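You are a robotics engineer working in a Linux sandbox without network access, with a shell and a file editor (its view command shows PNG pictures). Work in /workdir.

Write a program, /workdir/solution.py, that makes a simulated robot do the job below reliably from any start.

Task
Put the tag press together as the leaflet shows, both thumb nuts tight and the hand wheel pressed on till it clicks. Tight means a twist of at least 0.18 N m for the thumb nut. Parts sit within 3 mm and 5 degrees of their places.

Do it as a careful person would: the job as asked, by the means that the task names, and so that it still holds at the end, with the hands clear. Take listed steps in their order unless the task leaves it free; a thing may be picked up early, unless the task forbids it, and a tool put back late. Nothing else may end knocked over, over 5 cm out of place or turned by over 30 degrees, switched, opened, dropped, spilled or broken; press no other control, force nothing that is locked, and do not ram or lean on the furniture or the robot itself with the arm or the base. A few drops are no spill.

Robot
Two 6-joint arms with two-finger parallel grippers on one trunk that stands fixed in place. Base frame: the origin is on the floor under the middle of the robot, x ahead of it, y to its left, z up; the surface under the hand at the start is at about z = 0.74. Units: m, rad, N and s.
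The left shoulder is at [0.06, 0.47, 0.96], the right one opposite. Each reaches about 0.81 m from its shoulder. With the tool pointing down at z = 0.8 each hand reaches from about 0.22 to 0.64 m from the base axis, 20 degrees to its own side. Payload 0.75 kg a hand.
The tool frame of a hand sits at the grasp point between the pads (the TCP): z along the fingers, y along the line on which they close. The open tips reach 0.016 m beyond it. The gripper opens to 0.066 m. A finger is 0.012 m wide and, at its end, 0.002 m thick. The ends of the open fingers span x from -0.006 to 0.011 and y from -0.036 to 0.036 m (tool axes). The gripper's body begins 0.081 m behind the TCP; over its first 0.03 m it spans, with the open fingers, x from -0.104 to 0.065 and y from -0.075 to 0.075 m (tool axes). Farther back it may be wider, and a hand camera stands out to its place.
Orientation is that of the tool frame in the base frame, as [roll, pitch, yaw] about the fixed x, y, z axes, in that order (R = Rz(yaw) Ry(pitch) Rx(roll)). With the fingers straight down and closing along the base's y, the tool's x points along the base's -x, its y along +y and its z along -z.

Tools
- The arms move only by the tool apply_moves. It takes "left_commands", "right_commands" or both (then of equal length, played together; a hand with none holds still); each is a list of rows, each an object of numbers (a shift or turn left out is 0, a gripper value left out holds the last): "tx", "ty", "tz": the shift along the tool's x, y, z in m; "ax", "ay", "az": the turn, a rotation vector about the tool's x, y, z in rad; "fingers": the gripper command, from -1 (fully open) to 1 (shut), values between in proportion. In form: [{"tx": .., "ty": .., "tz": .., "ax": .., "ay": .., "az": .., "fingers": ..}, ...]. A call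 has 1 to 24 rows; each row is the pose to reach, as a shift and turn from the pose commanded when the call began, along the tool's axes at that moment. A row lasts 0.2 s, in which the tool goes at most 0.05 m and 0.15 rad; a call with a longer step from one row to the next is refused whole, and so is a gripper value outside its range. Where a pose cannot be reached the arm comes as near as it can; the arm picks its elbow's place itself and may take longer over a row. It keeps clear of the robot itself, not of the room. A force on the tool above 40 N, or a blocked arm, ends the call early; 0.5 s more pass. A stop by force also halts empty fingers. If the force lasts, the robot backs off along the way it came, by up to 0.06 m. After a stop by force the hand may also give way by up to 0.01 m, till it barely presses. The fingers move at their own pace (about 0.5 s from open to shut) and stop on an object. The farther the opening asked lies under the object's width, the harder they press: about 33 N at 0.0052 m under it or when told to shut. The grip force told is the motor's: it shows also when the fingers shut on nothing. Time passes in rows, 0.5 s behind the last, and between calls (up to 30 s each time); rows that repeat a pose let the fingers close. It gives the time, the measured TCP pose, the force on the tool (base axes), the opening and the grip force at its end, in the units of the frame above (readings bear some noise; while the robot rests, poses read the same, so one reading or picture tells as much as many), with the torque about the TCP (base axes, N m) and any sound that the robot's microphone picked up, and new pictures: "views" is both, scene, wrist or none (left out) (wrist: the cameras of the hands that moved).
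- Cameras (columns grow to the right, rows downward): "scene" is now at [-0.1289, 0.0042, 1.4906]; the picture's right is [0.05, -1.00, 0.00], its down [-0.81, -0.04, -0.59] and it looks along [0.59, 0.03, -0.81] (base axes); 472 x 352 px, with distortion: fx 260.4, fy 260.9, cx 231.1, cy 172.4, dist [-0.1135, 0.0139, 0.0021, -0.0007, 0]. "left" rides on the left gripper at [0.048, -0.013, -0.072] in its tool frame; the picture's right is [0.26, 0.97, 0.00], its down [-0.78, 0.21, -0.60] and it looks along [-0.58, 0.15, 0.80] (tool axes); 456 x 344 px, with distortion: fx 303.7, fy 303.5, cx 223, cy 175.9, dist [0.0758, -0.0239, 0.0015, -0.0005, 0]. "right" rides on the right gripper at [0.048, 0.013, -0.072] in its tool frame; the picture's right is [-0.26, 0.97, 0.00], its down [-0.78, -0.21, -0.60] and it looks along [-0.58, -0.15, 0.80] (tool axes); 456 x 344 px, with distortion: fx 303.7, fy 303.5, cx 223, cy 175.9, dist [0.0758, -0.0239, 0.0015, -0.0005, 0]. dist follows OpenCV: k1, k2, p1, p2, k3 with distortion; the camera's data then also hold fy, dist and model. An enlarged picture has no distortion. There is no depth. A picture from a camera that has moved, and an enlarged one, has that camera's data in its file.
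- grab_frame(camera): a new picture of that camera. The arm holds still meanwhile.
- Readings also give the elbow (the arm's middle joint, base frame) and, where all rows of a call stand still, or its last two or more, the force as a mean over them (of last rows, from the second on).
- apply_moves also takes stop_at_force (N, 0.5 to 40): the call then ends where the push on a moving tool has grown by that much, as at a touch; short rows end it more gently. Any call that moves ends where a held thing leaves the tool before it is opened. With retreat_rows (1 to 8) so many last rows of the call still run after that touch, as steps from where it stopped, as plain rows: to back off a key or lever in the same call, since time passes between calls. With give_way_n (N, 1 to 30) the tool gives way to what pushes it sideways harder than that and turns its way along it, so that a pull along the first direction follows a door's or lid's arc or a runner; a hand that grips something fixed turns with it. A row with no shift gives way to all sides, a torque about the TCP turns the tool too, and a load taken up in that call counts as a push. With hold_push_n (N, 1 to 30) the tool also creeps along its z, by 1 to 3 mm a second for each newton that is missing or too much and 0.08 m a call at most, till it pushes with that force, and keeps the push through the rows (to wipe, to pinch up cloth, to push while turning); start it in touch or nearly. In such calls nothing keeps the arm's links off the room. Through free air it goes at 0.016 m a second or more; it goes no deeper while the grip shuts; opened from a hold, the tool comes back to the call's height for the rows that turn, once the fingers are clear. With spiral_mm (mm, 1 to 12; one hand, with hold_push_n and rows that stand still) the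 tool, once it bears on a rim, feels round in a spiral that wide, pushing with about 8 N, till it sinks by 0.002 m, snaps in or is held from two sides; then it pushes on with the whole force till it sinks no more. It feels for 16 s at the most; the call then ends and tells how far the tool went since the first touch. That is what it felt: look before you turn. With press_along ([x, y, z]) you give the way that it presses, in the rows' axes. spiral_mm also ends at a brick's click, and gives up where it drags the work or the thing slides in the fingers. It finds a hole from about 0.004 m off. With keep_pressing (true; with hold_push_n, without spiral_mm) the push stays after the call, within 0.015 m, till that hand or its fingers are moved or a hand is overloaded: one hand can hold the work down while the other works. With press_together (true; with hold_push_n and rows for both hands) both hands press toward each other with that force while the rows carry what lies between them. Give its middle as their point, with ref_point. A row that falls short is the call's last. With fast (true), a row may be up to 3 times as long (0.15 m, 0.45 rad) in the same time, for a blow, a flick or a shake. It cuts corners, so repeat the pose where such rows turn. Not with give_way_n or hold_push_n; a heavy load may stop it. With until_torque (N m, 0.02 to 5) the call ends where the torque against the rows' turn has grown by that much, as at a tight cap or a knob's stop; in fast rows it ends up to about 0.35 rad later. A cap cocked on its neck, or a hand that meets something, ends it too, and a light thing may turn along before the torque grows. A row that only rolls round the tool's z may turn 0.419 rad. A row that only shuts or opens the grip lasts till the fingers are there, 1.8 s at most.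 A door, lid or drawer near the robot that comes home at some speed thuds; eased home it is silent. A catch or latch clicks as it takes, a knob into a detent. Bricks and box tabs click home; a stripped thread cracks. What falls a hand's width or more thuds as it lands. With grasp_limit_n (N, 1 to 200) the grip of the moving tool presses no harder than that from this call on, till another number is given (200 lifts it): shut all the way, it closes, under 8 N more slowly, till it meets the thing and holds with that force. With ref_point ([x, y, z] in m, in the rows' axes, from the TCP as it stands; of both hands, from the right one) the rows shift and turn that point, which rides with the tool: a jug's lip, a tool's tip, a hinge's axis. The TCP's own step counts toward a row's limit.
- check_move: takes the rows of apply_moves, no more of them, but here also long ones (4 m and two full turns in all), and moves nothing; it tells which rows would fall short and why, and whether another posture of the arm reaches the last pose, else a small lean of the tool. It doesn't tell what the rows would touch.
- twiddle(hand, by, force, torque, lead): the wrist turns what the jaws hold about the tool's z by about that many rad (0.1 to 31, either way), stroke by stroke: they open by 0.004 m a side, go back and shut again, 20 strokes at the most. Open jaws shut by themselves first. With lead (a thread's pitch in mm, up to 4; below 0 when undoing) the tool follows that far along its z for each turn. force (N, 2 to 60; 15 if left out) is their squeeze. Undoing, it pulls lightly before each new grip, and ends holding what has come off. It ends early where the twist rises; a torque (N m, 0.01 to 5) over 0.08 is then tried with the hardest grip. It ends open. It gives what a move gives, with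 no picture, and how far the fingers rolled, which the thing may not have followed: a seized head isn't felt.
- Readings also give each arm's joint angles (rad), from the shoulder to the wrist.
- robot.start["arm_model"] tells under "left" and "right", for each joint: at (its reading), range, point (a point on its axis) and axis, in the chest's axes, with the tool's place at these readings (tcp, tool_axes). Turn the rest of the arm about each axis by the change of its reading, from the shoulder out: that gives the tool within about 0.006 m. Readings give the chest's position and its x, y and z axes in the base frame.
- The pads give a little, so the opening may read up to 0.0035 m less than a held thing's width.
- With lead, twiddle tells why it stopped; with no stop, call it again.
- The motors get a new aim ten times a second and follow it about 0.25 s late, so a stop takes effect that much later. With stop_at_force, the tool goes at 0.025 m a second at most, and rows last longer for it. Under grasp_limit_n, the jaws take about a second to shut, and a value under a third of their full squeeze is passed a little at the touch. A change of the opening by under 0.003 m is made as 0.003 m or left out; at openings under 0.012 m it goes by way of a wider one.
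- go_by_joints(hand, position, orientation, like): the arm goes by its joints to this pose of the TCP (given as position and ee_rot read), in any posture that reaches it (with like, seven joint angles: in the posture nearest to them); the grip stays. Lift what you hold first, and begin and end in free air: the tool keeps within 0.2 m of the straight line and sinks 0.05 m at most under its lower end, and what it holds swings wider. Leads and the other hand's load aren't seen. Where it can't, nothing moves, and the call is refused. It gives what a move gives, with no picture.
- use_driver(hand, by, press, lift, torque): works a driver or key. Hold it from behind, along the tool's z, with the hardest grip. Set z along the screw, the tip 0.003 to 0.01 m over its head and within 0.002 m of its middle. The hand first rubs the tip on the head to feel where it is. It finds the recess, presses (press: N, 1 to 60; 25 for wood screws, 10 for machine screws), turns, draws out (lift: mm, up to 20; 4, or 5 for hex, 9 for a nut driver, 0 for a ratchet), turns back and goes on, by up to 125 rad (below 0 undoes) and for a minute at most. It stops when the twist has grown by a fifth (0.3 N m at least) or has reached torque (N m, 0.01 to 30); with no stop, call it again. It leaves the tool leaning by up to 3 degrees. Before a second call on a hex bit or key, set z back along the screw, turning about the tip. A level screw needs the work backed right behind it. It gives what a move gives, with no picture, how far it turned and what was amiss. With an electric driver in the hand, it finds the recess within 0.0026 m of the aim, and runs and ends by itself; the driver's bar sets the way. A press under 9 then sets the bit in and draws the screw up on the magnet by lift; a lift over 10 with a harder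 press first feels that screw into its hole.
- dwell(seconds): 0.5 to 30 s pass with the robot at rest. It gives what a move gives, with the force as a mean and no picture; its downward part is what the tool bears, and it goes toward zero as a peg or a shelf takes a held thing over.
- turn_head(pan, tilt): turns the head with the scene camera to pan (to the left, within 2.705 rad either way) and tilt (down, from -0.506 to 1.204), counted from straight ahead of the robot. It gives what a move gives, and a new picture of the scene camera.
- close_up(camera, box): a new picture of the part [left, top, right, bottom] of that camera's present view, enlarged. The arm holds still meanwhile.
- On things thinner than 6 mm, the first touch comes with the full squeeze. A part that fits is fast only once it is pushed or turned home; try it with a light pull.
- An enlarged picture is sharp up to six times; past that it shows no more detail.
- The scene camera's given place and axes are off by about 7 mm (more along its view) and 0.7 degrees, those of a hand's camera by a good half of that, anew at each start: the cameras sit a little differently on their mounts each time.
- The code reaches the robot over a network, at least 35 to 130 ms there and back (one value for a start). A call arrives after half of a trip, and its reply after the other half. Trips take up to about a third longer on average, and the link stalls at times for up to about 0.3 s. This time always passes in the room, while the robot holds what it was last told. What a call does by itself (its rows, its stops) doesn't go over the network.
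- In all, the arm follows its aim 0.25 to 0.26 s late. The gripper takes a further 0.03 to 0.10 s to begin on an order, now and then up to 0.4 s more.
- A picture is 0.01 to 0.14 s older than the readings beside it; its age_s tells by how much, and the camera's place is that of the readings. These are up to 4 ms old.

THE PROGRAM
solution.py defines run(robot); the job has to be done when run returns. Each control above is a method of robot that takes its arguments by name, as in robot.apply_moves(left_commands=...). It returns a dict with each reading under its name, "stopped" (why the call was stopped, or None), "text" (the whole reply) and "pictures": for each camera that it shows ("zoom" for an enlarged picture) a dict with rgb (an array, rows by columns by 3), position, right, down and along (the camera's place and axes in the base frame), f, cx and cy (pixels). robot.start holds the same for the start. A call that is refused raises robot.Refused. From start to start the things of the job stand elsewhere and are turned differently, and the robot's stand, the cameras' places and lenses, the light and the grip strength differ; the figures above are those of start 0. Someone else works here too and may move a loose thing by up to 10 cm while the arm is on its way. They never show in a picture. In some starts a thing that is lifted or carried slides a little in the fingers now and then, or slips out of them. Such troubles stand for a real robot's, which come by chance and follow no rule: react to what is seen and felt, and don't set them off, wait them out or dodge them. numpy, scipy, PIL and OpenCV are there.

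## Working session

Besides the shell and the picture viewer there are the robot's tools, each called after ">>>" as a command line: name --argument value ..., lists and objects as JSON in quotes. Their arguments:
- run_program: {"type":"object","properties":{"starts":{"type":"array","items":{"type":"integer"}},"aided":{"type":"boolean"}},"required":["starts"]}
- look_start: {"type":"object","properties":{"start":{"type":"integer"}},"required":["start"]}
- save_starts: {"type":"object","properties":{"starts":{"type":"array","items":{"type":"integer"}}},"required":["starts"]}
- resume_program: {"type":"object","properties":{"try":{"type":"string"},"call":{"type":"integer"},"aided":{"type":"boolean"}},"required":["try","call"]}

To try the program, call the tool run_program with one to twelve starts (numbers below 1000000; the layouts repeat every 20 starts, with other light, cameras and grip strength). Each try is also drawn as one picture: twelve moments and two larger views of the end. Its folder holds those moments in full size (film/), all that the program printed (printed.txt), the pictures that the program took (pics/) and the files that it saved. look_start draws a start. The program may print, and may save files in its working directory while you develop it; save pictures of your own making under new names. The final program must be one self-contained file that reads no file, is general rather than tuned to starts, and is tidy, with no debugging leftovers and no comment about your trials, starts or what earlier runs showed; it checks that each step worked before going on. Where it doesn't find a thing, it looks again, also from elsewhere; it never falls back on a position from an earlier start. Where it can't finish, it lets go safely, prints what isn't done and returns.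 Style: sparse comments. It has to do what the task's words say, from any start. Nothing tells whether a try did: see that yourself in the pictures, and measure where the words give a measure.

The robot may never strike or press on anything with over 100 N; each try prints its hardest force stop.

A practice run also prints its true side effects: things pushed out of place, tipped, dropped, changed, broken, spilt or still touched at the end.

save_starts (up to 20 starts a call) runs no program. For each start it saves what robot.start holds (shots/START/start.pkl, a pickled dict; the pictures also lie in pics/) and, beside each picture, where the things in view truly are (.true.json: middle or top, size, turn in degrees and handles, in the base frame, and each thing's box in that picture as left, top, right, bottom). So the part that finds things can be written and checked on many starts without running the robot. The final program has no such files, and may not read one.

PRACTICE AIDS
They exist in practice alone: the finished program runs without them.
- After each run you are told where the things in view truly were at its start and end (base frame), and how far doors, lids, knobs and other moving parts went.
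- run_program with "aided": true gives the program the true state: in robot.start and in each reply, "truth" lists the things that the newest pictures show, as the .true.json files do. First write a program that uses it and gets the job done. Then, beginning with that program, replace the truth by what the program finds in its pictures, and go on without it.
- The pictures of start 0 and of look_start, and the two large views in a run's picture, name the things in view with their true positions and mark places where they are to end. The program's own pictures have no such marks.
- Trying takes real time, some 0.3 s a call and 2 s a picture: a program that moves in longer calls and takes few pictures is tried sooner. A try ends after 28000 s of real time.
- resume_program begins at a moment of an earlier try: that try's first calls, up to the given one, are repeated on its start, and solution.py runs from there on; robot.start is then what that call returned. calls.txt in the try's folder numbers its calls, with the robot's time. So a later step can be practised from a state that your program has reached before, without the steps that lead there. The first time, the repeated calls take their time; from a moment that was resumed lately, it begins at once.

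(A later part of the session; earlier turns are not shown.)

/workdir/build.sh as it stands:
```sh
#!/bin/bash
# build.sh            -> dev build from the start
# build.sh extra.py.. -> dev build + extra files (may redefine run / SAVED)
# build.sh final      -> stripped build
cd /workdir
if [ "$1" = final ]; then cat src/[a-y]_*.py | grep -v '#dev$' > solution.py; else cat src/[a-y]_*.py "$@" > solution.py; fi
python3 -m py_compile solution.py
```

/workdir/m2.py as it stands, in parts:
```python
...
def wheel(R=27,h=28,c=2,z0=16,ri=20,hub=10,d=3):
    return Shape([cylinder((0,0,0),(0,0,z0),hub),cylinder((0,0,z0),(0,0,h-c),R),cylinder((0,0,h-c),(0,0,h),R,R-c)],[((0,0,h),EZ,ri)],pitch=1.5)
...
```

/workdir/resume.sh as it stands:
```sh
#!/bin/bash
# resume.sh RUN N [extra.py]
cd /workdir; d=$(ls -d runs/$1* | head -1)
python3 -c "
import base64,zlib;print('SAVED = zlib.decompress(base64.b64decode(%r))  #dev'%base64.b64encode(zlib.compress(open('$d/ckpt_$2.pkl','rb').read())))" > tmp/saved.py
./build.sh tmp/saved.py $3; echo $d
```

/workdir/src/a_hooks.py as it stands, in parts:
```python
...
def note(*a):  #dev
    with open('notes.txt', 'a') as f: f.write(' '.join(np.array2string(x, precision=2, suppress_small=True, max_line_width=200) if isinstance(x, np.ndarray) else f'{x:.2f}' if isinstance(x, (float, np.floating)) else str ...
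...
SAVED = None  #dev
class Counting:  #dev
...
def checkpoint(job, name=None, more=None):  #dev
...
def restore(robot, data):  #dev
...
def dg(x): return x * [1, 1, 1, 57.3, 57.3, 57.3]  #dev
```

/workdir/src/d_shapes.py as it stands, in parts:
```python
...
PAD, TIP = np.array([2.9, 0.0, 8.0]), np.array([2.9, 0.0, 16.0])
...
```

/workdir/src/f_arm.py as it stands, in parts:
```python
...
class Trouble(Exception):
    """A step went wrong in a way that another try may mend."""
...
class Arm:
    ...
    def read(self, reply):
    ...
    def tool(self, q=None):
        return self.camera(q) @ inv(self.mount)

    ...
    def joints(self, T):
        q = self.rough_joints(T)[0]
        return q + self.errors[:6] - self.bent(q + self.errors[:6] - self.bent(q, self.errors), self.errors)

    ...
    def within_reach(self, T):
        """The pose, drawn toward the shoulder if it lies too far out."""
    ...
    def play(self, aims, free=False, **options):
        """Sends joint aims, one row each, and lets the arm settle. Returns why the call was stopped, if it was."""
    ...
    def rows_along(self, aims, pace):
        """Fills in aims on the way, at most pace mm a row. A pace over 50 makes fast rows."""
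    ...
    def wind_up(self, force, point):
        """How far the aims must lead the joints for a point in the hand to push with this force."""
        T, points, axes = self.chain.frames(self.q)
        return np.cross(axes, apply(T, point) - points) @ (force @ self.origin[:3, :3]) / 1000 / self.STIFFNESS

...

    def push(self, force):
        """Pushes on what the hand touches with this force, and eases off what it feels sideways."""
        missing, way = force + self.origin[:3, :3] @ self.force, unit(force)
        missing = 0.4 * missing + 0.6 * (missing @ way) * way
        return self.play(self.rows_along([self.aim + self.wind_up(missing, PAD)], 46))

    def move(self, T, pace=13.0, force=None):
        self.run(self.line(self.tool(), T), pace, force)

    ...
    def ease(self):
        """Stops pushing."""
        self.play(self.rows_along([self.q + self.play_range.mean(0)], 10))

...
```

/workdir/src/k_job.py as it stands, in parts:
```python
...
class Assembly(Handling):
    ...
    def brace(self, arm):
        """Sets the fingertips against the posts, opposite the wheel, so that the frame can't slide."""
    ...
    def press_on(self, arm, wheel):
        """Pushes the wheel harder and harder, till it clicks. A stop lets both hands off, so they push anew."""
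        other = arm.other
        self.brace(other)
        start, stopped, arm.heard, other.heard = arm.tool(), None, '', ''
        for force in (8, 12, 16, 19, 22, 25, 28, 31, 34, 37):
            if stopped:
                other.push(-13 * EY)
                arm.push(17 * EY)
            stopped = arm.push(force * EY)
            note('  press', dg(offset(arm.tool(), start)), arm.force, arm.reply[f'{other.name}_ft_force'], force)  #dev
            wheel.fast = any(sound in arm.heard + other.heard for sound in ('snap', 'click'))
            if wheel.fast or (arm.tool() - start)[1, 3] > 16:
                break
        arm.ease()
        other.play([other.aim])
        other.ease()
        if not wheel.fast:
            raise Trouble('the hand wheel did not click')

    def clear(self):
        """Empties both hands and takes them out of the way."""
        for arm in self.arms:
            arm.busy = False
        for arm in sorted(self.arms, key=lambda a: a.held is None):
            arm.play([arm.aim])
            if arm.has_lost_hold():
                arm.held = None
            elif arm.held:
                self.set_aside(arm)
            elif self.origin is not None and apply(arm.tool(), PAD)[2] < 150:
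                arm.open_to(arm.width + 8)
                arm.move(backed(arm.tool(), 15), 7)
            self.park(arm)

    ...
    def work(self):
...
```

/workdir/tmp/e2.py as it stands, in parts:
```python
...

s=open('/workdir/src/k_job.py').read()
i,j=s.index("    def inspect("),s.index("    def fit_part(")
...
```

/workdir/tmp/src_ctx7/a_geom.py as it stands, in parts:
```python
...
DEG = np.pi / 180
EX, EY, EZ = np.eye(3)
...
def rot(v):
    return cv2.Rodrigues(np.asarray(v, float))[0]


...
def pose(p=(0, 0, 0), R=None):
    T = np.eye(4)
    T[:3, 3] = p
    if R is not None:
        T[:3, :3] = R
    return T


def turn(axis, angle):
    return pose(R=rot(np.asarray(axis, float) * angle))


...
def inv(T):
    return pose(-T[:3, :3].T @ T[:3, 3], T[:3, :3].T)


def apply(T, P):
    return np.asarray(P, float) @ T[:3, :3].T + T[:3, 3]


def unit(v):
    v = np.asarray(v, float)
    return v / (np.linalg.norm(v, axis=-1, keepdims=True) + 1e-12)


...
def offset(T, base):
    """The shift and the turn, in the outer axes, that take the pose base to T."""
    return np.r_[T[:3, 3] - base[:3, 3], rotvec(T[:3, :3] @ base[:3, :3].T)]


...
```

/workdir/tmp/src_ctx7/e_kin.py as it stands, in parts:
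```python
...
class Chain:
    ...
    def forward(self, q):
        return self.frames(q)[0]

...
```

```bash
cd /workdir && cat > exp/w14.py <<'E'
def press_on(self, arm, wheel):
    self.brace(arm.other)
    checkpoint(self)
    raise SystemExit
Assembly.press_on = press_on
def run(robot):
    robot = Counting(robot)
    job = restore(robot, SAVED)
    if LOOSE:
        for p in job.parts: p.fast = False
    try: job.work()
    except SystemExit: pass
E
(echo 'LOOSE = True'; cat exp/w14.py) > tmp/x.py; ./resume.sh 039_start0 643 tmp/x.py; cat src/h_bench.py | sed -n 1,243p
```

```text
runs/039_start0


# ---------------------------------------------------------------- moving among the things, and the hands' cameras

class Bench(Scene):
    ROUND = (90, 40), (-90, 40), (-60, 200), (70, 200), (0, 340), (-200, 120)

    def __init__(self, robot):
        super().__init__(robot)
        self.arms, self.origin, self.tried = [Arm(robot, 'left'), Arm(robot, 'right')], None, []
        self.arms[0].other, self.arms[1].other = self.arms[::-1]

    def set_origin(self, origin):
        self.origin = origin
        for arm in self.arms:
            arm.origin = origin

    def track_frame(self):
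        """Takes note if the frame has slid."""
        view = self.close_up_of((0, 0, 40))
        shot = view, self.camera, [(s, T, 0.6) for s, T in self.loose()]
        on_board = spread((20, 20, 0.05), (0.02, 0.02, 4))
        fit = search(shot, self.press, [WORLD], 24, on_board, keep=2)[0]
        if fit.score < 0.42:
            far = search(shot, self.press, [turn(EZ, a * DEG) for a in range(-36, 37, 4)], 120, on_board, blur=3)[0]
            fit = far if far.score > fit.score + 0.05 else fit
        note('track', fit.score, fit.count, tw(fit.T))  #dev
        if fit.score > 0.36 and np.linalg.norm(twist(fit.T) * [1, 1, 0, 0, 0, 100]) > 0.8:
            self.shift_world(inv(pose((*fit.T[:2, 3], 0), rot(EZ * yaw_of(fit.T)))))

    def shift_world(self, back):
        self.camera, self.board = back @ self.camera, back @ self.board
        self.set_origin(back @ self.origin)
        self.stands = [(shape, back @ T) for shape, T in self.stands]
        for part in self.parts:
            part.T = back @ part.T if part.seat is None else part.T

    def gap(self, P, *skip):
        """How near the points come to anything, up to 20 mm."""
        x, _, z = apply(inv(self.board), P).T
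        gap = min(20, z.min() + BOARD_THICKNESS, (LEAFLET_FOOT + LEAFLET_LEAN * z - x).min() + 5)
        for shape, T in [(BOARD, self.board)] + self.stands + self.things(*skip):
            Q = apply(inv(T), P)
            near = ((Q > shape.low - gap) & (Q < shape.high + gap)).all(1)
            if near.any():
                gap = min(gap, shape.depth(Q[near]).min())
        return gap

    def hand_gaps(self, arm, T, width, part=None):
        """The room round the fingers, and round the rest of the hand, but for the part itself."""
        fingers, _, on_fingers, on_palm = arm.hand(width)
        corners = apply(inv(T), np.vstack([apply(U, shape.points) for shape, U in self.things(part)]))
        corners = corners[(np.abs(corners) < 85).all(1)]
        poke = fingers.depth(corners).min() if len(corners) else 20
        return min(poke, self.gap(apply(T, on_fingers), part)), self.gap(apply(T, on_palm), part)

    def misgiving(self, arm, tools):
        """A cost for tool poses like those that were tried in vain for the present step."""
        return sum((3 * np.exp(-(((tools - T)[..., :3, :] / [0.3, 0.3, 0.3, 20]) ** 2).sum((-1, -2)))
                    for other, T in self.tried if other is arm), np.zeros(tools.shape[:-2]))

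    def travel(self, arm, T):
        """Takes the tool to a pose in free air, over whatever is in the way."""
        for other in self.arms:
            if other is not arm and not other.busy:
                self.park(other)
        P, start, T = arm.bulk(), arm.tool(), arm.within_reach(T)
        ends = [(apply(U, P), self.gap(apply(U, P))) for U in (start, T)]
        for height in (0, 25, 50, 75, 100, 120, 140, 165, 200):
            A, B = (arm.within_reach(raised(U, max(0, height - Q[:, 2].min()))) for U, (Q, _) in zip((start, T), ends))
            a, b = arm.joints(A), arm.joints(B)
            n = int(np.abs(b - a) @ [600, 600, 450, 200, 200, 120] / 22) + 1
            across = [a + (b - a) * (k + 1) / n for k in range(n)]
            up, down = arm.line(start, A, 20), arm.line(B, T, 20)
            needs = [min(ends[0][1] - 1.5, 4)] * len(up) + [min(ends[1][1] - 1.5, 4)] * len(down)
            needs += [min(14, ends[0][1] - 1 + 8 * k + height / 10, ends[1][1] - 1 + height / 10 + 8 * (n - 1 - k))
                      for k in range(n)]
            if all(self.gap(apply(arm.tool(q), P)) > need for q, need in zip(up + down + across, needs)):
                break
        note('travel', arm.name, tw(T), 'height', height)  #dev
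        pace = 25 if arm.held else 40
        arm.run(up[-1:] + across[-1:] if len(up) < 3 else up + across[-1:], pace)
        if np.abs(offset(T, B)[:3]).max() > 1:
            arm.move(T, 20)

    def park(self, arm):
        if np.abs(arm.q - arm.home).max() > 5 * DEG:
            if self.origin is None:
                arm.run([arm.home], 40)
            else:
                arms, self.arms = self.arms, [arm]
                try:
                    self.travel(arm, arm.tool(arm.home))
                finally:
                    self.arms = arms

    def shot(self, arm, view, things):
        """A hand's picture, with the things that may hide what is sought in it."""
        tool = arm.tool()
        others = [(arm.hand()[0], tool, 1.5)] + [(s, T, 0.6) for s, T in things]
        if arm.held:
            others.append((arm.held.kind.shape, tool @ arm.in_hand, 1.0))
        return view, arm.camera(), others

    def sight(self, arm, view, least=110, wide=False):
        """Corrects the arm's calibration by what its camera shows of the frame."""
        shot = self.shot(arm, view, self.loose())
        if len(arm.sightings) < 3:
            about = [shot[1] @ pose((0, 0, d)) @ turn(EZ, a * DEG) @ inv(shot[1]) for a in (-6, -3, 0, 3, 6) for d in (-12, 0, 12)]
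            fit = search(shot, self.press, about, 60, spread(20, 5), keep=6)[0]
        else:
            fit = search(shot, self.press, [WORLD], 30 if wide else 16, spread(3, 1), keep=3 if wide else 2)[0]
        good = fit.count > least and fit.score > 0.42
        if fit.count > least: snap('sight', view, shot[1], [(self.press, fit.T, shot[2])], f'{fit.score:.2f} {fit.count} {tw(fit.T).round(1)}')  #dev
        if good:
            camera = inv(fit.T) @ shot[1]
            R, t = camera[:3, :3], camera[:3, 3]
            carry = np.block([[R, np.cross(np.eye(3), t) @ R], [0 * R, R]])
            arm.calibrate(camera, carry.T @ fit.info @ carry)
        return good

    def sight_near(self, arm, T):
        """Corrects the calibration from the nearest place to this pose where the frame shows past the held part."""
        P, best = arm.bulk(), (-np.inf, None)
        around = [(arm.hand()[0], inv(arm.mount), 1.5), (arm.held.kind.shape, inv(arm.mount) @ arm.in_hand, 1.0)]
        steps = [(np.array([x, y, z]), a) for x in range(-75, 76, 25) for y in range(-75, 76, 25) for z in (5, 35) for a in (0, 22)]
        for far, shift, lean in sorted((2.5 * np.linalg.norm(s) + 3 * a, tuple(s), a) for s, a in steps):
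            U = pose(shift) @ T @ turn(EY, lean * DEG)
            if 260 - far < best[0]:
                break
            if arm.strain(U) < 4 and self.gap(apply(U, P)) > 10:
                seen = min(len(arm.lens.outline(self.press, inv(U @ arm.mount), around)[0]), 260)
                if seen > 110 and seen - far > best[0]:
                    best = seen - far, U
        note('sight_near', best[0], best[1] is not None and tw(inv(T) @ best[1]))  #dev
        if best[1] is not None:
            self.travel(arm, best[1])
            self.sight(arm, arm.look(), wide=True)

    def stances(self, arm, point):
        """Easy tool poses, one for each turn of the hand, from which its camera looks at a point."""
        shoulder, stances = unit((apply(self.origin, arm.chain.shoulder) - point) * [1, 1, 0]), []
        for yaw in range(-180, 180, 20):
            options = []
            for tilt in range(0, 51, 10):
                R = rot(np.cross(EZ, shoulder) * tilt * DEG) @ rot(EZ * yaw * DEG) @ DOWN
                T = pose(point, R) @ pose(-arm.mount[:3, 3] - 230 * arm.mount[:3, 2])
                T = raised(T, max(0, 150 - apply(T, arm.bulk())[:, 2].min()))
                if apply(T, arm.bulk())[:, 0].max() < 170:
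                    options.append((arm.strain(T) + tilt / 100, tilt, T))
            if options and min(options)[0] < 2:
                stances.append(min(options)[2])
        return stances

    def calibrate(self, arm):
        """Looks at the frame from several sides, to learn where the hand and its camera truly are."""
        stances = sorted(self.stances(arm, (0, 0, 55)), key=lambda T: arm.joints(T)[5])
        chosen = np.linspace(0, len(stances) - 1, 5).round().astype(int) if stances else []
        views = []
        for k, index in enumerate(list(chosen) + list(range(1, len(stances), 3))):
            arm.set_opening((FULL_OPENING, 44, 24)[k % 3])
            self.travel(arm, stances[index])
            views.append((arm.look(), finger_tips(arm.width)))
            if self.sight(arm, views[-1][0]) and len(arm.sightings) >= 5:
                break
        if len(arm.sightings) < 3:
            arm.sightings = []
            raise Trouble(f'the {arm.name} hand could not see the frame')
        arm.mount = pose(-self.find_fingers(arm, views)) @ arm.told_mount
        note('calibrated', arm.name, arm.errors[:6] / DEG, arm.errors[6:9], arm.errors[9:12] / DEG, arm.errors[12:15], arm.errors[15:] / DEG)  #dev

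    @staticmethod
    def find_fingers(arm, views):
        """How far the fingertips lie from where the hand's camera expects them."""
        shots = [((view, arm.told_mount, []), tips) for view, tips in views]
        depths = [pose(d * arm.told_mount[:3, 2]) for d in range(-24, 25, 2)]
        guesses = [fit.T for shot, tips in shots for fit in search(shot, tips, depths, 40, spread(6, 0.05), keep=8)[:3]]
        trials = [[refine([shot], tips, T, spread(0.7, 0.05), reaches=(3, 2)) for shot, tips in shots] for T in guesses]
        best = max(trials, key=lambda fits: sum(fit.score for fit in fits))
        info = [fit.info[:3, :3] + 0.1 * np.eye(3) for fit in best]
        for fits in sorted(trials, key=lambda fits: -sum(fit.score for fit in fits))[:6]: note('tips', np.array([f.score for f in fits]), np.mean([f.T[:3, 3] for f in fits], 0), np.std([f.T[:3, 3] for f in fits], 0))  #dev
        for (shot, tips), fit in zip(shots, best): snap('tips', shot[0], shot[1], [(tips, fit.T)], f'{fit.score:.2f}')  #dev
        return np.linalg.solve(sum(info), sum(w @ fit.T[:3, 3] for w, fit in zip(info, best)))

    def look_round(self, kind):
        """Searches for a part with the scene camera, then from above with the hands' cameras."""
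        for arm in self.arms:
            self.park(arm)
        self.survey()
        for x, y in self.ROUND:
            for arm in self.arms:
                stances = [] if self.spare(kind) else self.stances(arm, (x, y * arm.side, 0))
                if stances:
                    if not arm.sightings:
                        self.calibrate(arm)
                    self.travel(arm, min(stances, key=lambda T: (T @ arm.mount)[2, 2]))
                    view = arm.look()
                    self.sight(arm, view, 240)
                    self.recognise([self.shot(arm, view, [])], [kind])

    def locate(self, arm, part, known=False):
        """Finds a loose part exactly, in a picture from the hand."""
        kind, view = part.kind, arm.look()
        record('locate', self, view, arm, part, known)  #dev
        self.sight(arm, view, 240)
        shot, cam = self.shot(arm, view, self.things(part)), arm.camera()
        pixel = view.project(apply(inv(cam), part.T[:3, 3]))
        prior = spread((12, 12, 3), (5, 5, 12))
        fit = search(shot, kind.shape, [part.T], 36, prior, blur=3)[0]
        guesses = [] if known else self.lying_poses(kind, view, cam, pixel, 15 if kind.radius < 40 else 5)
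        if guesses:
            other = search(shot, kind.shape, guesses, 36, prior, keep=10, blur=3)[0]
            other.T = kind.nearest(other.T, part.T)
            alike = np.linalg.norm(offset(other.T, part.T)[3:]) < 60 * DEG
            note('  locate', fit.score, fit.count, 'other', other.score, other.count, alike)  #dev
            fit = other if other.score > fit.score + (0 if alike else 0.1) else fit
        if flat := self.lying_flat(kind, fit.T) + self.lying_flat(kind, part.T):
            lying = search(shot, kind.shape, flat, 24, spread((5, 5, 0.8), (0.5, 0.5, 5)))[0]
            note('  lying', lying.score, fit.score, dg(offset(lying.T, fit.T)))  #dev
            fit = lying if lying.score > 0.85 * fit.score else fit
        if kind is BLOCK and not known:
            ways = [refine([shot], kind.shape, fit.T @ U, spread(0.5, 0.5), reaches=(2, 2)) for U in (UPRIGHT, UPSIDE_DOWN)]
            note('  ways', [(round(w.score, 3), round(w.T[2, 2], 1)) for w in ways])  #dev
            fit = max(ways, key=lambda way: way.score + 0.025 * way.T[2, 2])
        snap('locate', view, cam, [(kind.shape, fit.T, shot[2])], f'{fit.score:.2f} {fit.count} {(offset(fit.T, part.T) * [1, 1, 1, 57, 57, 57]).round(1)}')  #dev
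        if fit.score < 0.33 * FAINT.get(kind, 1) or fit.count < 40:
            self.mistaken.append((kind, part.T[:3, 3]))
            raise Trouble(f'the {kind.name} is not where it was seen')
        part.T = self.settled(kind, fit.T, cam)

    def check_hold(self, arm, view):
        """Measures how the held part sits in the fingers. Returns how far it had moved there."""
        kind, before = arm.held.kind, arm.in_hand
        record('hold', self, view, arm)  #dev
        shot = view, arm.mount, [(arm.hand()[0], WORLD, 1.2)]
        kept = refine([shot], kind.shape, before, spread((1.2, 0.5, 1.2), (0.8, 2, 0.8)))
        turned = [pose(PAD) @ turn(EY, a * DEG) @ pose(-PAD) @ before for a in range(-24, 25, 4)]
        slid = search(shot, kind.shape, turned, 30, spread((6, 0.7, 6), (1, 5, 1)), keep=5)[0]
        fit = slid if slid.score * slid.count > 1.15 * kept.score * kept.count and slid.score > 0.35 else kept
        snap('hold', view, arm.mount, [(kind.shape, fit.T, shot[2])], f'{kept.score:.2f} {slid.score:.2f} {fit.count} {(offset(fit.T, before) * [1, 1, 1, 57, 57, 57]).round(1)}')  #dev
        if fit.score > 0.25:
            arm.in_hand = fit.T
        return np.linalg.norm(apply(arm.in_hand, kind.points) - apply(before, kind.points), axis=1).max()
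```

>>> resume_program --try "039_start0" --call 643

```text
start 0: the program ran to its end; ended at 1759 s after 271 calls; force stops 0; side effects: tp frame is still touched; tp wheel is still touched; picture: runs/042_start0/film.png
truly, at the start (base frame, m): forked bearing middle [0.394, 0.287, 0.772], turned 124.0 degrees; brass pressure block middle [0.433, -0.159, 0.755], turned 166.0 degrees; forked bearing middle [0.381, 0.34, 0.772], turned 156.0 degrees; brass pressure block middle [0.523, -0.019, 0.755], turned 99.0 degrees; black roller middle [0.465, 0.265, 0.76], turned 0.0 degrees; steel roller middle [0.525, 0.254, 0.76], turned 1.0 degrees; press bed plate middle [0.59, 0.272, 0.76], turned 0.0 degrees; press bridge middle [0.588, -0.07, 0.76], turned -90.0 degrees; thumb nut middle [0.449, -0.091, 0.754], turned -21.0 degrees; thumb nut middle [0.347, 0.158, 0.754], turned -158.0 degrees; hand wheel middle [0.533, -0.21, 0.757], turned 148.0 degrees; tag press frame middle [0.5, 0.09, 0.807], turned -90.0 degrees; tag press board middle [0.49, 0.09, 0.748], turned -90.0 degrees
truly, at the end (base frame, m): forked bearing middle [0.499, 0.047, 0.796], turned -90.0 degrees; brass pressure block middle [0.499, 0.048, 0.835], turned 89.0 degrees; forked bearing middle [0.5, 0.134, 0.796], turned -91.0 degrees; brass pressure block middle [0.5, 0.134, 0.836], turned -91.0 degrees; black roller middle [0.5, 0.091, 0.785], turned -1.0 degrees; steel roller middle [0.5, 0.081, 0.821], turned 2.0 degrees; press bed plate middle [0.5, 0.091, 0.803], turned 89.0 degrees; press bridge middle [0.5, 0.091, 0.85], turned -91.0 degrees; thumb nut middle [0.519, 0.047, 0.862], turned -4.0 degrees; thumb nut middle [0.48, 0.134, 0.862], turned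 71.0 degrees; hand wheel middle [0.5, 0.012, 0.82], turned 179.0 degrees; tag press frame middle [0.5, 0.09, 0.807], turned -91.0 degrees; tag press board middle [0.49, 0.091, 0.748], turned -90.0 degrees; tag press leaflet middle [0.782, 0.098, 0.873], turned -85.0 degrees; tea towel middle [0.693, 0.527, 0.762], its own corners [[0.829, 0.541, 0.741], [0.709, 0.589, 0.741], [0.566, 0.443, 0.741], [0.673, 0.58, 0.77]], 20% lying open
```

```bash
cd /workdir; ls runs/042_start0/*.pkl | grep ckpt; grep -v '^  \[s' runs/042_start0/notes.txt | tail -32 | cut -c1-200; tail -3 runs/042_start0/calls.txt
```

```text
runs/042_start0/ckpt_652.pkl
runs/042_start0/ckpt_711.pkl
runs/042_start0/ckpt_886.pkl
runs/042_start0/ckpt_914.pkl
  said left ['stopped in row 5 (left hand): the torque grew by the amount asked; the commanded pose is now the measured one']
stroke 115.52 20.01 [-0.19 -0.39 -0.35  1.18  0.05  1.41] [-2.05  1.47  1.56] [-0.13  0.24  0.24] 26.70 1700.50
  said left ['stopped in row 12 (left hand): the torque grew by the amount asked; the commanded pose is now the measured one']
stroke 115.52 30.01 [-0.45  0.03  0.08  0.55 -0.11  1.3 ] [-3.32  3.5  -5.77] [-0.19  0.13 -0.1 ] 25.80 1705.90
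  said left ['stopped in row 3 (left hand): the torque grew by the amount asked; the commanded pose is now the measured one']
stroke 115.52 5.00 [-0.11 -0.14  0.22 -2.5  -0.05 -3.07] [-0.81 -0.25 -1.31] [ 0.04 -0.2   0.14] 25.50 1708.20
  lying 0.62 0.64 [-0.64  0.5   0.5   0.35  0.7  -2.23]
NUT True [ 20.27 -45.08 115.27   0.01  -0.76 -61.46]
CHECKPOINT 886 t 1711.40 cpu 12.47 10:59:06
===== a hand wheel is not in its place
PLAN hand wheel right 3.19 1 seat [  0. -86.  75.] grip [   4.25    0.      7.37   -0.   -170.     -0.  ] tool [  30.24 -306.07   28.23  -98.87  116.81   33.51]
travel left [-235.38  324.57  254.13    4.58 -179.63    3.5 ] height 0
travel right [  24.4  -357.02   60.1   -98.87  116.81   33.51] height 0
track 0.60 1191 [-1.59  0.62  0.   -0.    0.   -0.56]
  locate 0.64 456 other 0.64 457 True
  lying 0.64 0.64 [ 0.02  0.09 -0.04  0.22  1.12 -1.15]
travel right [  39.66 -322.44   47.18  -92.25  124.25   40.44] height 0
  lying 0.68 0.70 [ 0.02  0.08 -0.1   1.13  0.89 -0.89]
  approach [ 0.91  0.05 -0.76 -0.18 -0.03 -0.07] [-9.21 -3.03  3.55]
GRASP hand wheel miss [ 0.91  0.05 -0.76 -0.18 -0.03 -0.07] after [-0.05 -1.94 -0.33  0.4  -0.07  0.01] width 52.50 54 32.80
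sight_near 227.50 [-4.77 -1.29 -0.74  0.    0.    0.  ]
travel right [  -0.88 -127.74   83.09  -81.33   64.61   53.01] height 25
travel right [  -0.88 -127.74   78.09  -81.33   64.61   53.01] height 0
    feed 18.50 False [  0.69 -19.26  -1.44   0.02   0.01  -0.27] [-8.03 -5.45  4.38]
    feed 9.50 False [  0.62 -10.89  -1.1   -0.01  -0.11  -0.12] [-8.64 -6.51  4.92]
    feed 4.50 False [  1.68 -10.07  -1.31   0.03  -0.    -0.11] [-15.51 -16.18   8.23]
    feed 4.50 True [-1.19 -2.83 -0.81 -0.25  0.45  0.03] [-7.04 -5.66  3.95]
    feed -2.50 False [ 1.3   0.7  -0.92 -0.11  0.11 -0.21] [-9.28 -8.02  5.5 ]
  home 1 -0.06 [ 1.18 -1.09] aimed [0. 0.]
travel left [  0.   104.5  107.61  94.15 -94.15  49.01] height 0
brace [  0.    67.64  81.8   94.15 -94.15  49.01] [ 1.43  0.52 -0.15 -0.12  0.33 -0.04] [-7.91 11.7   3.15]
CHECKPOINT 914 t 1758.80 cpu 16.68 11:00:28
912 1753.3 s grab_frame
913 1755.9 s apply_moves
914 1758.8 s apply_moves
```

```bash
cd /workdir && cat > exp/w15.py <<'E'
def _log(tag, arm, other, start):
    r = arm.reply
    lead = np.linalg.norm((arm.chain.forward(arm.aim - arm.SAG) - arm.chain.forward(arm.q))[:3, 3])
    note(tag, dg(offset(arm.tool(), start)), 'F', arm.force, 'M', arm.moment, 'lead', lead, (arm.aim - arm.q) / DEG, 'other', r.get(f'{other.name}_mean force'))
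def shove(arm, force, tilt, roll):
    point = apply(arm.in_hand, np.array([0, 0, -15.]))
    T = arm.tool(); c = pose(apply(T, point))
    lead = arm.wind_up(force, point) + arm.play_range.mean(0)
    rots = [0 * EZ] + [DEG * np.array([tilt * np.cos(a), roll * np.sin(a), tilt * np.sin(a)]) for a in np.arange(9) * np.pi / 4] * bool(tilt or roll) + [0 * EZ]
    aims = [arm.joints(c @ pose((0, 0, 0), rot(r)) @ inv(c) @ T) + lead for r in rots]
    return arm.play(arm.rows_along(aims, 20))
def run(robot):
    robot = Counting(robot)
    job = restore(robot, SAVED)
    other, arm = job.arms
    start = arm.tool(); arm.heard = other.heard = ''
    for fx, fy, tilt, roll in PLAN:
        s = shove(arm, np.array([fx, fy, 0.]), tilt, roll); _log(f'{fx} {fy} {tilt} {roll}', arm, other, start)
        if s or 'snap' in arm.heard: break
    arm.ease(); _log('ease', arm, other, start)
E
(echo 'PLAN = [(0, f, 1.5, 0) for f in (8, 12, 14, 16, 18, 20)] + [(2, 22, 1.5, 0), (4, 24, 1.5, 0), (5, 26, 1.5, 0), (6, 28, 1.5, 0), (7, 30, 1.5, 0)]'; cat exp/w15.py) > tmp/x.py; ./resume.sh 042_start0 914 tmp/x.py
```

```text
runs/042_start0
```

>>> resume_program --try "042_start0" --call 914

```text
start 0: the program ran to its end; ended at 1785 s after 8 calls; force stops 0; side effects: tp frame is still touched; tp wheel is still touched; picture: runs/043_start0/film.png
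truly, at the start (base frame, m): forked bearing middle [0.394, 0.287, 0.772], turned 124.0 degrees; brass pressure block middle [0.433, -0.159, 0.755], turned 166.0 degrees; forked bearing middle [0.381, 0.34, 0.772], turned 156.0 degrees; brass pressure block middle [0.523, -0.019, 0.755], turned 99.0 degrees; black roller middle [0.465, 0.265, 0.76], turned 0.0 degrees; steel roller middle [0.525, 0.254, 0.76], turned 1.0 degrees; press bed plate middle [0.59, 0.272, 0.76], turned 0.0 degrees; press bridge middle [0.588, -0.07, 0.76], turned -90.0 degrees; thumb nut middle [0.449, -0.091, 0.754], turned -21.0 degrees; thumb nut middle [0.347, 0.158, 0.754], turned -158.0 degrees; hand wheel middle [0.533, -0.21, 0.757], turned 148.0 degrees; tag press frame middle [0.5, 0.09, 0.807], turned -90.0 degrees; tag press board middle [0.49, 0.09, 0.748], turned -90.0 degrees
truly, at the end (base frame, m): forked bearing middle [0.498, 0.048, 0.796], turned -91.0 degrees; black roller middle [0.499, 0.092, 0.785], turned -1.0 degrees; steel roller middle [0.499, 0.082, 0.821], turned -5.0 degrees; press bed plate middle [0.5, 0.092, 0.803], turned 89.0 degrees; press bridge middle [0.5, 0.092, 0.85], turned -91.0 degrees; thumb nut middle [0.518, 0.048, 0.862], turned -4.0 degrees; thumb nut middle [0.48, 0.134, 0.862], turned 71.0 degrees; hand wheel middle [0.496, 0.014, 0.822], turned 178.0 degrees; tag press frame middle [0.499, 0.091, 0.807], turned -91.0 degrees; tag press board middle [0.49, 0.091, 0.748], turned -90.0 degrees; tag press leaflet middle [0.782, 0.098, 0.873], turned -85.0 degrees; tea towel middle [0.693, 0.527, 0.762], its own corners [[0.829, 0.541, 0.741], [0.709, 0.589, 0.741], [0.566, 0.443, 0.741], [0.673, 0.58, 0.77]], 20% lying open
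```

```bash
cd /workdir && d=$(ls -d runs/* | tail -1); echo $d; cat $d/notes.txt | cut -c1-220
```

```text
runs/043_start0
0 8 1.5 0 [-1.35  1.04  0.24  0.44  0.    0.15] F [ -3.53 -10.37  -0.33] M [ 0.07 -0.06  0.04] lead 33.29 [ 2.63 -0.53 -0.71 -0.15  0.08  0.31] other [-7.3, 12.08, 3.15]
0 12 1.5 0 [-2.04  1.47  1.47  0.92  0.28  0.35] F [ -6.21 -15.67   0.03] M [ 0.19 -0.07  0.1 ] lead 47.58 [ 3.95 -0.65 -0.98  0.21  0.18 -0.2 ] other [-6.16, 12.11, 2.61]
0 14 1.5 0 [-2.9   1.73  2.3   1.24  0.75  0.29] F [ -3.23 -15.22  -1.71] M [ 0.21 -0.07  0.04] lead 54.62 [ 4.5  -0.7  -1.17  0.03  0.49 -0.19] other [-4.78, 11.53, 2.21]
0 16 1.5 0 [-3.32  1.89  2.63  1.6   1.04 -0.06] F [ -3.33 -17.34  -1.28] M [ 0.14 -0.08  0.09] lead 62.21 [ 5.13 -0.74 -1.36 -0.34  0.7   0.26] other [-4.13, 11.12, 2.28]
0 18 1.5 0 [-3.47  2.36  2.55  1.93  1.43 -0.23] F [ -3.62 -21.16  -1.51] M [ 0.14 -0.1   0.04] lead 72.23 [ 6.03 -0.94 -1.34 -0.04  0.75 -0.08] other [-4.32, 10.4, 1.72]
0 20 1.5 0 [-4.01  2.74  2.68  2.16  1.55 -0.52] F [ -2.4  -21.27  -2.1 ] M [ 0.2  -0.07  0.13] lead 77.96 [ 6.5  -0.91 -1.57 -0.2   0.98  0.35] other [-3.63, 10.4, 1.79]
  said right ['heard: snap']
2 22 1.5 0 [-3.83  4.69  3.7   2.69  1.92 -1.08] F [ -5.51 -22.51  -2.16] M [ 0.29 -0.08 -0.04] lead 75.69 [ 6.19 -1.15 -1.73 -0.23  0.71  0.15] other [-2.7, 11.97, 1.42]
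ease [-3.42  2.73  1.9   2.42  2.28 -1.19] F [ 1.32 -0.69 -0.22] M [ 0.31 -0.05  0.1 ] lead 10.37 [ 0.41 -0.07 -0.11  0.21  0.08 -0.22] other [-2.37, 10.31, 1.62]
```

```bash
cd /workdir && sed -i 's/T = arm.tool(); c = pose(apply(T, point))/T = pose(EY * (arm.tool() - START[0])[1, 3]) @ START[0]; c = pose(apply(T, point))/; s/start = arm.tool(); arm.heard/start = arm.tool(); START.append(start); arm.heard/; 1i START = []' exp/w15.py && (echo 'PLAN = [(0, f, 0, 0) for f in (8, 12, 14, 16, 18, 19, 20)] + [(f - 20, f, 0, 0) for f in range(21, 32)]'; cat exp/w15.py) > tmp/x.py; ./resume.sh 042_start0 914 tmp/x.py
```

```text
runs/042_start0
```

>>> resume_program --try "042_start0" --call 914

```text
start 0: the program ran to its end; ended at 1786 s after 18 calls; force stops 0; side effects: tp frame is still touched; tp wheel is still touched; picture: runs/044_start0/film.png
truly, at the start (base frame, m): forked bearing middle [0.394, 0.287, 0.772], turned 124.0 degrees; brass pressure block middle [0.433, -0.159, 0.755], turned 166.0 degrees; forked bearing middle [0.381, 0.34, 0.772], turned 156.0 degrees; brass pressure block middle [0.523, -0.019, 0.755], turned 99.0 degrees; black roller middle [0.465, 0.265, 0.76], turned 0.0 degrees; steel roller middle [0.525, 0.254, 0.76], turned 1.0 degrees; press bed plate middle [0.59, 0.272, 0.76], turned 0.0 degrees; press bridge middle [0.588, -0.07, 0.76], turned -90.0 degrees; thumb nut middle [0.449, -0.091, 0.754], turned -21.0 degrees; thumb nut middle [0.347, 0.158, 0.754], turned -158.0 degrees; hand wheel middle [0.533, -0.21, 0.757], turned 148.0 degrees; tag press frame middle [0.5, 0.09, 0.807], turned -90.0 degrees; tag press board middle [0.49, 0.09, 0.748], turned -90.0 degrees
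truly, at the end (base frame, m): forked bearing middle [0.502, 0.051, 0.796], turned -90.0 degrees; forked bearing middle [0.503, 0.137, 0.796], turned -90.0 degrees; brass pressure block middle [0.503, 0.136, 0.835], turned -91.0 degrees; black roller middle [0.502, 0.094, 0.785], turned 0.0 degrees; steel roller middle [0.502, 0.084, 0.821], turned 0.0 degrees; press bed plate middle [0.503, 0.094, 0.803], turned 90.0 degrees; press bridge middle [0.503, 0.094, 0.85], turned -90.0 degrees; thumb nut middle [0.522, 0.051, 0.862], turned -3.0 degrees; thumb nut middle [0.482, 0.137, 0.862], turned 71.0 degrees; hand wheel middle [0.501, 0.016, 0.821], turned 179.0 degrees; tag press frame middle [0.502, 0.094, 0.807], turned -90.0 degrees; tag press board middle [0.491, 0.092, 0.748], turned -90.0 degrees; tag press leaflet middle [0.782, 0.098, 0.873], turned -85.0 degrees; tea towel middle [0.693, 0.527, 0.762], its own corners [[0.829, 0.541, 0.741], [0.709, 0.589, 0.741], [0.566, 0.443, 0.741], [0.673, 0.58, 0.77]], 20% lying open
```

```bash
cd /workdir && d=$(ls -d runs/* | tail -1); echo $d; cat $d/notes.txt | cut -c1-220; (echo 'PLAN = [(0, f, 0, 8) for f in (8, 12, 14, 16, 17, 18, 19, 20)] + [(f - 20, f, 0, 8) for f in range(21, 32)]'; cat exp/w15.py) > tmp/x.py; ./resume.sh 042_start0 914 tmp/x.py
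```

```text
runs/044_start0
0 8 0 0 [ 0.17  0.7  -0.11 -0.02 -0.13  0.13] F [ 4.55 -4.67 -3.95] M [-0.07 -0.06  0.24] lead 33.96 [ 2.62 -0.66 -0.28  0.42  0.51 -0.07] other [-8.14, 12.89, 3.25]
0 12 0 0 [-0.34  1.49  0.19  0.   -0.15  0.19] F [  1.3  -11.15  -2.84] M [-0.11  0.    0.15] lead 49.07 [ 3.99 -0.72 -0.68  0.53  0.67 -0.02] other [-7.88, 12.96, 2.99]
0 14 0 0 [-0.64  1.67  0.5   0.11 -0.1   0.31] F [ -5.61 -17.73   0.36] M [-0.32  0.06 -0.13] lead 56.28 [ 4.71 -0.64 -1.04  0.65  0.54 -0.03] other [-6.98, 12.57, 2.9]
0 16 0 0 [-0.65  1.87  0.59  0.07 -0.21  0.32] F [ -6.99 -20.9    0.52] M [-0.22 -0.02 -0.09] lead 64.35 [ 5.4  -0.7  -1.23  0.73  0.68  0.05] other [-6.41, 12.69, 2.85]
0 18 0 0 [-0.65  2.27  0.7   0.13  0.04  0.25] F [ -1.18 -18.79  -1.88] M [-0.31 -0.09  0.05] lead 71.32 [ 6.01 -0.84 -1.16  0.7   0.79 -0.15] other [-6.29, 12.49, 2.75]
0 19 0 0 [-0.66  2.46  0.79  0.13  0.04  0.37] F [ -3.11 -21.3   -1.39] M [-0.11 -0.04  0.04] lead 75.59 [ 6.4  -0.88 -1.25  0.9   0.75 -0.25] other [-5.16, 12.34, 2.44]
0 20 0 0 [-0.65  2.67  0.79  0.13  0.04  0.25] F [  1.8  -19.4   -3.22] M [-0.22 -0.03 -0.12] lead 79.81 [ 6.76 -0.94 -1.22  0.78  0.86 -0.14] other [-5.13, 11.96, 2.48]
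1 21 0 0 [-0.67  2.76  0.89  0.13  0.04  0.37] F [ -4.01 -23.7   -1.36] M [-0.02 -0.04  0.17] lead 80.17 [ 6.81 -0.97 -1.46  1.18  0.61 -0.25] other [-4.95, 12.06, 1.94]
2 22 0 0 [-0.56  2.87  0.99  0.12 -0.03  0.26] F [ -4.54 -24.26  -0.56] M [-0.17  0.    0.33] lead 79.75 [ 6.78 -0.94 -1.61  1.3   0.5  -0.1 ] other [-4.45, 12.21, 2.06]
3 23 0 0 [-0.27  2.87  1.08  0.12 -0.03  0.26] F [ -5.4  -23.62  -1.4 ] M [-0.14 -0.12  0.41] lead 78.25 [ 6.6  -1.07 -1.71  1.59  0.33 -0.16] other [-3.84, 11.72, 2.01]
4 24 0 0 [0.14 2.98 1.28 0.12 0.05 0.02] F [ -5.32 -23.77  -2.45] M [-0.1  -0.13  0.4 ] lead 78.86 [ 6.56 -1.17 -1.89  1.6   0.31 -0.13] other [-3.75, 12.03, 1.84]
5 25 0 0 [ 0.23  3.18  1.47  0.1   0.29 -0.05] F [-10.73 -27.36  -0.14] M [-0.24  0.09  0.37] lead 78.73 [ 6.52 -1.12 -2.14  1.82  0.22 -0.4 ] other [-3.68, 12.15, 1.96]
6 26 0 0 [0.42 3.28 1.67 0.11 0.28 0.02] F [-13.7  -28.83  -0.05] M [-0.06  0.01  0.42] lead 78.51 [ 6.44 -1.23 -2.3   2.18 -0.01 -0.48] other [-3.49, 12.22, 1.8]
7 27 0 0 [ 0.52  3.49  1.46  0.03  0.19 -0.04] F [-10.68 -27.25  -1.34] M [-0.11  0.    0.56] lead 78.94 [ 6.44 -1.32 -2.32  2.4  -0.09 -0.39] other [-3.06, 11.7, 1.51]
8 28 0 0 [ 1.52  4.01  1.65 -0.01  0.23 -0.34] F [-14.7  -29.9   -0.69] M [ 0.03 -0.04  0.55] lead 79.96 [ 6.38 -1.39 -2.53  2.44  0.01 -0.42] other [-2.88, 11.92, 1.84]
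9 29 0 0 [ 1.54  4.88  2.66  0.28  0.44 -0.55] F [-13.42 -27.89  -0.99] M [-0.14 -0.01  0.65] lead 77.61 [ 6.14 -1.39 -2.63  2.18 -0.19 -0.37] other [-3.1, 11.53, 1.56]
  said right ['heard: snap']
10 30 0 0 [ 2.49  6.53  2.32 -0.1   0.09 -0.79] F [-15.6  -28.37  -2.13] M [0.04 0.05 0.76] lead 78.41 [ 5.9  -1.53 -2.76  2.43  0.22 -0.22] other [-2.67, 12.27, 1.69]
ease [ 1.83  4.54  0.64 -0.16  0.52 -0.72] F [ 4.38  5.63 -0.73] M [0.09 0.07 0.42] lead 8.85 [-0.45  0.01  0.15  0.14 -0.25 -0.14] other [-2.39, 10.98, 1.31]
runs/042_start0
```

>>> resume_program --try "042_start0" --call 914

```text
start 0: the program ran to its end; ended at 1815 s after 14 calls; force stops 0; side effects: tp frame is still touched; tp pad1 is still touched; tp wheel is still touched; picture: runs/045_start0/film.png
truly, at the start (base frame, m): forked bearing middle [0.394, 0.287, 0.772], turned 124.0 degrees; brass pressure block middle [0.433, -0.159, 0.755], turned 166.0 degrees; forked bearing middle [0.381, 0.34, 0.772], turned 156.0 degrees; brass pressure block middle [0.523, -0.019, 0.755], turned 99.0 degrees; black roller middle [0.465, 0.265, 0.76], turned 0.0 degrees; steel roller middle [0.525, 0.254, 0.76], turned 1.0 degrees; press bed plate middle [0.59, 0.272, 0.76], turned 0.0 degrees; press bridge middle [0.588, -0.07, 0.76], turned -90.0 degrees; thumb nut middle [0.449, -0.091, 0.754], turned -21.0 degrees; thumb nut middle [0.347, 0.158, 0.754], turned -158.0 degrees; hand wheel middle [0.533, -0.21, 0.757], turned 148.0 degrees; tag press frame middle [0.5, 0.09, 0.807], turned -90.0 degrees; tag press board middle [0.49, 0.09, 0.748], turned -90.0 degrees
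truly, at the end (base frame, m): forked bearing middle [0.502, 0.052, 0.796], turned -90.0 degrees; forked bearing middle [0.501, 0.139, 0.796], turned -90.0 degrees; brass pressure block middle [0.501, 0.139, 0.835], turned -89.0 degrees; black roller middle [0.502, 0.096, 0.785], turned 1.0 degrees; steel roller middle [0.502, 0.086, 0.821], turned 0.0 degrees; press bed plate middle [0.502, 0.096, 0.803], turned 91.0 degrees; press bridge middle [0.502, 0.096, 0.85], turned -89.0 degrees; thumb nut middle [0.522, 0.053, 0.862], turned -2.0 degrees; thumb nut middle [0.481, 0.138, 0.862], turned 72.0 degrees; hand wheel middle [0.502, 0.018, 0.821], turned 179.0 degrees; tag press frame middle [0.501, 0.095, 0.807], turned -89.0 degrees; tag press board middle [0.49, 0.093, 0.748], turned -90.0 degrees; tag press leaflet middle [0.782, 0.098, 0.873], turned -85.0 degrees; tea towel middle [0.693, 0.527, 0.762], its own corners [[0.829, 0.541, 0.741], [0.709, 0.589, 0.741], [0.566, 0.443, 0.741], [0.673, 0.58, 0.77]], 20% lying open
```

```bash
cd /workdir && d=$(ls -d runs/* | tail -1); echo $d; cat $d/notes.txt | cut -c1-220
```

```text
runs/045_start0
0 8 0 8 [-1.01  0.97  0.21  0.14 -0.12  0.25] F [ -4.48 -10.57  -0.06] M [-0.16 -0.08 -0.13] lead 33.19 [ 2.58 -0.49 -0.67  0.28  0.3   0.1 ] other [-7.04, 11.95, 3.06]
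0 12 0 8 [-1.18  1.45  0.32  0.28  0.28  0.  ] F [ -1.44 -12.91  -1.56] M [-0.01 -0.07  0.03] lead 48.37 [ 3.95 -0.63 -0.97  0.02  0.45  0.02] other [-5.69, 11.78, 2.52]
0 14 0 8 [-0.9   1.86  0.71  0.21  0.05  0.08] F [ -6.27 -18.33   0.01] M [-0.03 -0.07 -0.05] lead 56.57 [ 4.67 -0.64 -1.23  0.22  0.61  0.1 ] other [-4.22, 11.7, 2.06]
0 16 0 8 [-1.12  2.14  0.81  0.3   0.12  0.26] F [ -5.41 -19.64  -0.11] M [-0.11 -0.06 -0.08] lead 63.54 [ 5.35 -0.72 -1.24  0.44  0.52 -0.06] other [-3.72, 11.35, 1.58]
0 17 0 8 [-1.4   2.55  0.61  0.27  0.3   0.07] F [ -2.35 -18.65  -2.12] M [-0.03 -0.08 -0.06] lead 67.57 [ 5.63 -0.81 -1.36  0.23  0.68 -0.04] other [-3.01, 11.38, 1.68]
0 18 0 8 [-1.2   2.95  0.61  0.23 -0.19  0.03] F [ -5.4  -22.12  -0.12] M [-0.04 -0.08 -0.04] lead 71.98 [ 6.01 -0.73 -1.51  0.15  0.83  0.51] other [-2.21, 11.04, 1.93]
0 19 0 8 [-1.27  3.12  0.83  0.53  0.23 -0.02] F [ -4.45 -22.19  -0.97] M [ 0.14 -0.02  0.12] lead 75.30 [ 6.32 -0.85 -1.58 -0.07  0.62  0.29] other [-1.89, 11.26, 1.3]
0 20 0 8 [-1.27  3.63  0.53  0.49  0.26 -0.09] F [ -3.13 -22.6   -1.47] M [ 0.13 -0.04  0.1 ] lead 79.47 [ 6.66 -0.92 -1.58 -0.13  0.75  0.28] other [-1.67, 10.83, 1.33]
1 21 0 8 [-0.25  3.96  1.29  0.29  0.13  0.03] F [ -7.87 -25.21   0.08] M [-0.09 -0.12  0.  ] lead 78.89 [ 6.62 -0.9  -1.66  0.62  0.71 -0.06] other [-1.43, 10.92, 1.36]
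2 22 0 8 [ 0.28  4.46  1.6   0.38 -0.24 -0.17] F [ -4.08 -22.63  -1.56] M [-0.01 -0.12  0.26] lead 78.52 [ 6.55 -0.99 -1.67  0.53  0.63  0.48] other [-0.45, 10.09, 0.72]
3 23 0 8 [ 0.79  5.46  1.5   0.49 -0.18 -0.39] F [ -5.98 -23.93  -1.99] M [ 0.12 -0.05  0.27] lead 78.94 [ 6.48 -1.17 -1.83  0.41  0.56  0.57] other [-0.44, 10.21, 0.18]
4 24 0 8 [ 1.34  6.96  2.77  0.43  0.01 -0.51] F [ -7.41 -24.34  -1.42] M [ 0.14 -0.01  0.21] lead 77.81 [ 6.35 -1.11 -1.91  0.68  0.6   0.17] other [-0.11, 10.19, 0.5]
  said right ['heard: snap']
5 25 0 8 [ 1.94 10.06  4.32  0.36  0.07 -0.44] F [ -8.97 -24.58  -1.44] M [ 0.05 -0.04  0.25] lead 76.25 [ 6.14 -1.17 -1.78  1.23  0.67 -0.41] other [-2.71, 11.38, 1.15]
ease [ 2.05  7.21  1.42 -0.    0.23 -0.26] F [ 2.75  2.33 -1.03] M [ 0.13 -0.06  0.27] lead 10.24 [ 0.04 -0.14  0.02  0.57 -0.14 -0.1 ] other [-1.25, 9.68, 0.47]
```

```bash
cd /workdir && python3 - <<'E'
from ed import sub
import re
s=open('src/f_arm.py').read()
a=s.index('    def push(self, force):'); b=s.index('    def move(self, T')
s=s[:a]+'''    def trail(self, force):
        """How far the tool has to trail its command to push with this force."""
        return np.linalg.norm((self.chain.forward(self.q + self.wind_up(force, PAD)) - self.chain.forward(self.q))[:3, 3])

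    def push(self, poses, force):
        """Pushes on what the hand touches, and meanwhile takes it through these poses, slid along with the push."""
        way, lead = unit(force), self.wind_up(force, PAD) + self.play_range.mean(0)
        slide = pose(way * ((self.tool() - poses[-1])[:3, 3] @ way))
        return self.play(self.rows_along([self.joints(self.within_reach(slide @ T)) + lead for T in poses], 20))

'''+s[b:]
open('src/f_arm.py','w').write(s)
s=open('src/k_job.py').read()
a=s.index('    def press_on(self'); b=s.index('    def clear(self)')
s=s[:a]+'''    def press_on(self, arm, wheel):
        """Pushes the wheel harder and harder, rocking it so that it doesn't bind, till it clicks."""
        other = arm.other
        if not PRACTICE: self.brace(other)  #dev
        if False:  #dev
            self.brace(other)
        start, braced, arm.heard, other.heard = arm.tool(), other.tool(), '', ''
        hub = start @ arm.in_hand @ pose(-15 * EZ)
        leans = [turn(rot(EZ * a * DEG) @ EX, 1.5 * DEG) for a in range(0, 361, 45)]
        rocking = [start] + [hub @ lean @ inv(hub) @ start for lean in leans] + [start]
        for most in (76, 70):
            for force in (8, 12, *range(16, 33, 2)):
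                # the arm counts as blocked if it trails too far; a push that slants outward spares its first joint
                slants = [force * EY + out * EX for out in range(13)]
                slant = min(slants, key=lambda f: max(arm.trail(f), most))
                stopped = other.push([braced], -np.clip(force - 6, 8, 18) * EY) or arm.push(rocking, slant)
                note('  press', slant, dg(offset(arm.tool(), start)), arm.force, (other.tool() - braced)[:3, 3], arm.reply.get(f'{other.name}_mean force'))  #dev
                wheel.fast = any(sound in arm.heard + other.heard for sound in ('snap', 'click'))
                if wheel.fast or stopped or (arm.tool() - start)[1, 3] > 16:
                    break
            if wheel.fast or not stopped:
                break
        arm.ease()
        other.play([other.aim])
        other.ease()
        if not wheel.fast:
            raise Trouble('the hand wheel did not click')

'''+s[b:]
s=s.replace("""        if not PRACTICE: self.brace(other)  #dev
        if False:  #dev
            self.brace(other)
""","""        self.brace(other)
""")
open('src/k_job.py','w').write(s)
E
cat > exp/w16.py <<'E'
def run(robot):
    robot = Counting(robot)
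    job = restore(robot, SAVED)
    other, arm = job.arms
    Assembly.brace = lambda s, a: None
    job.press_on(arm, arm.held)
    note('end', arm.force, other.force)
E
./resume.sh 042_start0 914 exp/w16.py; grep -n "def turn\|def rot\|def offset\|def unit" -A4 src/a_geom.py
```

```text
runs/042_start0
15:def rot(v):
16-    return cv2.Rodrigues(np.asarray(v, float))[0]
17-
18-
19:def rotvec(R):
20-    return Rotation.from_matrix(R[:3, :3]).as_rotvec()
21-
22-
23-def pose(p=(0, 0, 0), R=None):
--
31:def turn(axis, angle):
32-    return pose(R=rot(np.asarray(axis, float) * angle))
33-
34-
35-def raised(T, height):
--
52:def unit(v):
53-    v = np.asarray(v, float)
54-    return v / (np.linalg.norm(v, axis=-1, keepdims=True) + 1e-12)
55-
56-
--
69:def offset(T, base):
70-    """The shift and the turn, in the outer axes, that take the pose base to T."""
71-    return np.r_[T[:3, 3] - base[:3, 3], rotvec(T[:3, :3] @ base[:3, :3].T)]
72-
73-
```

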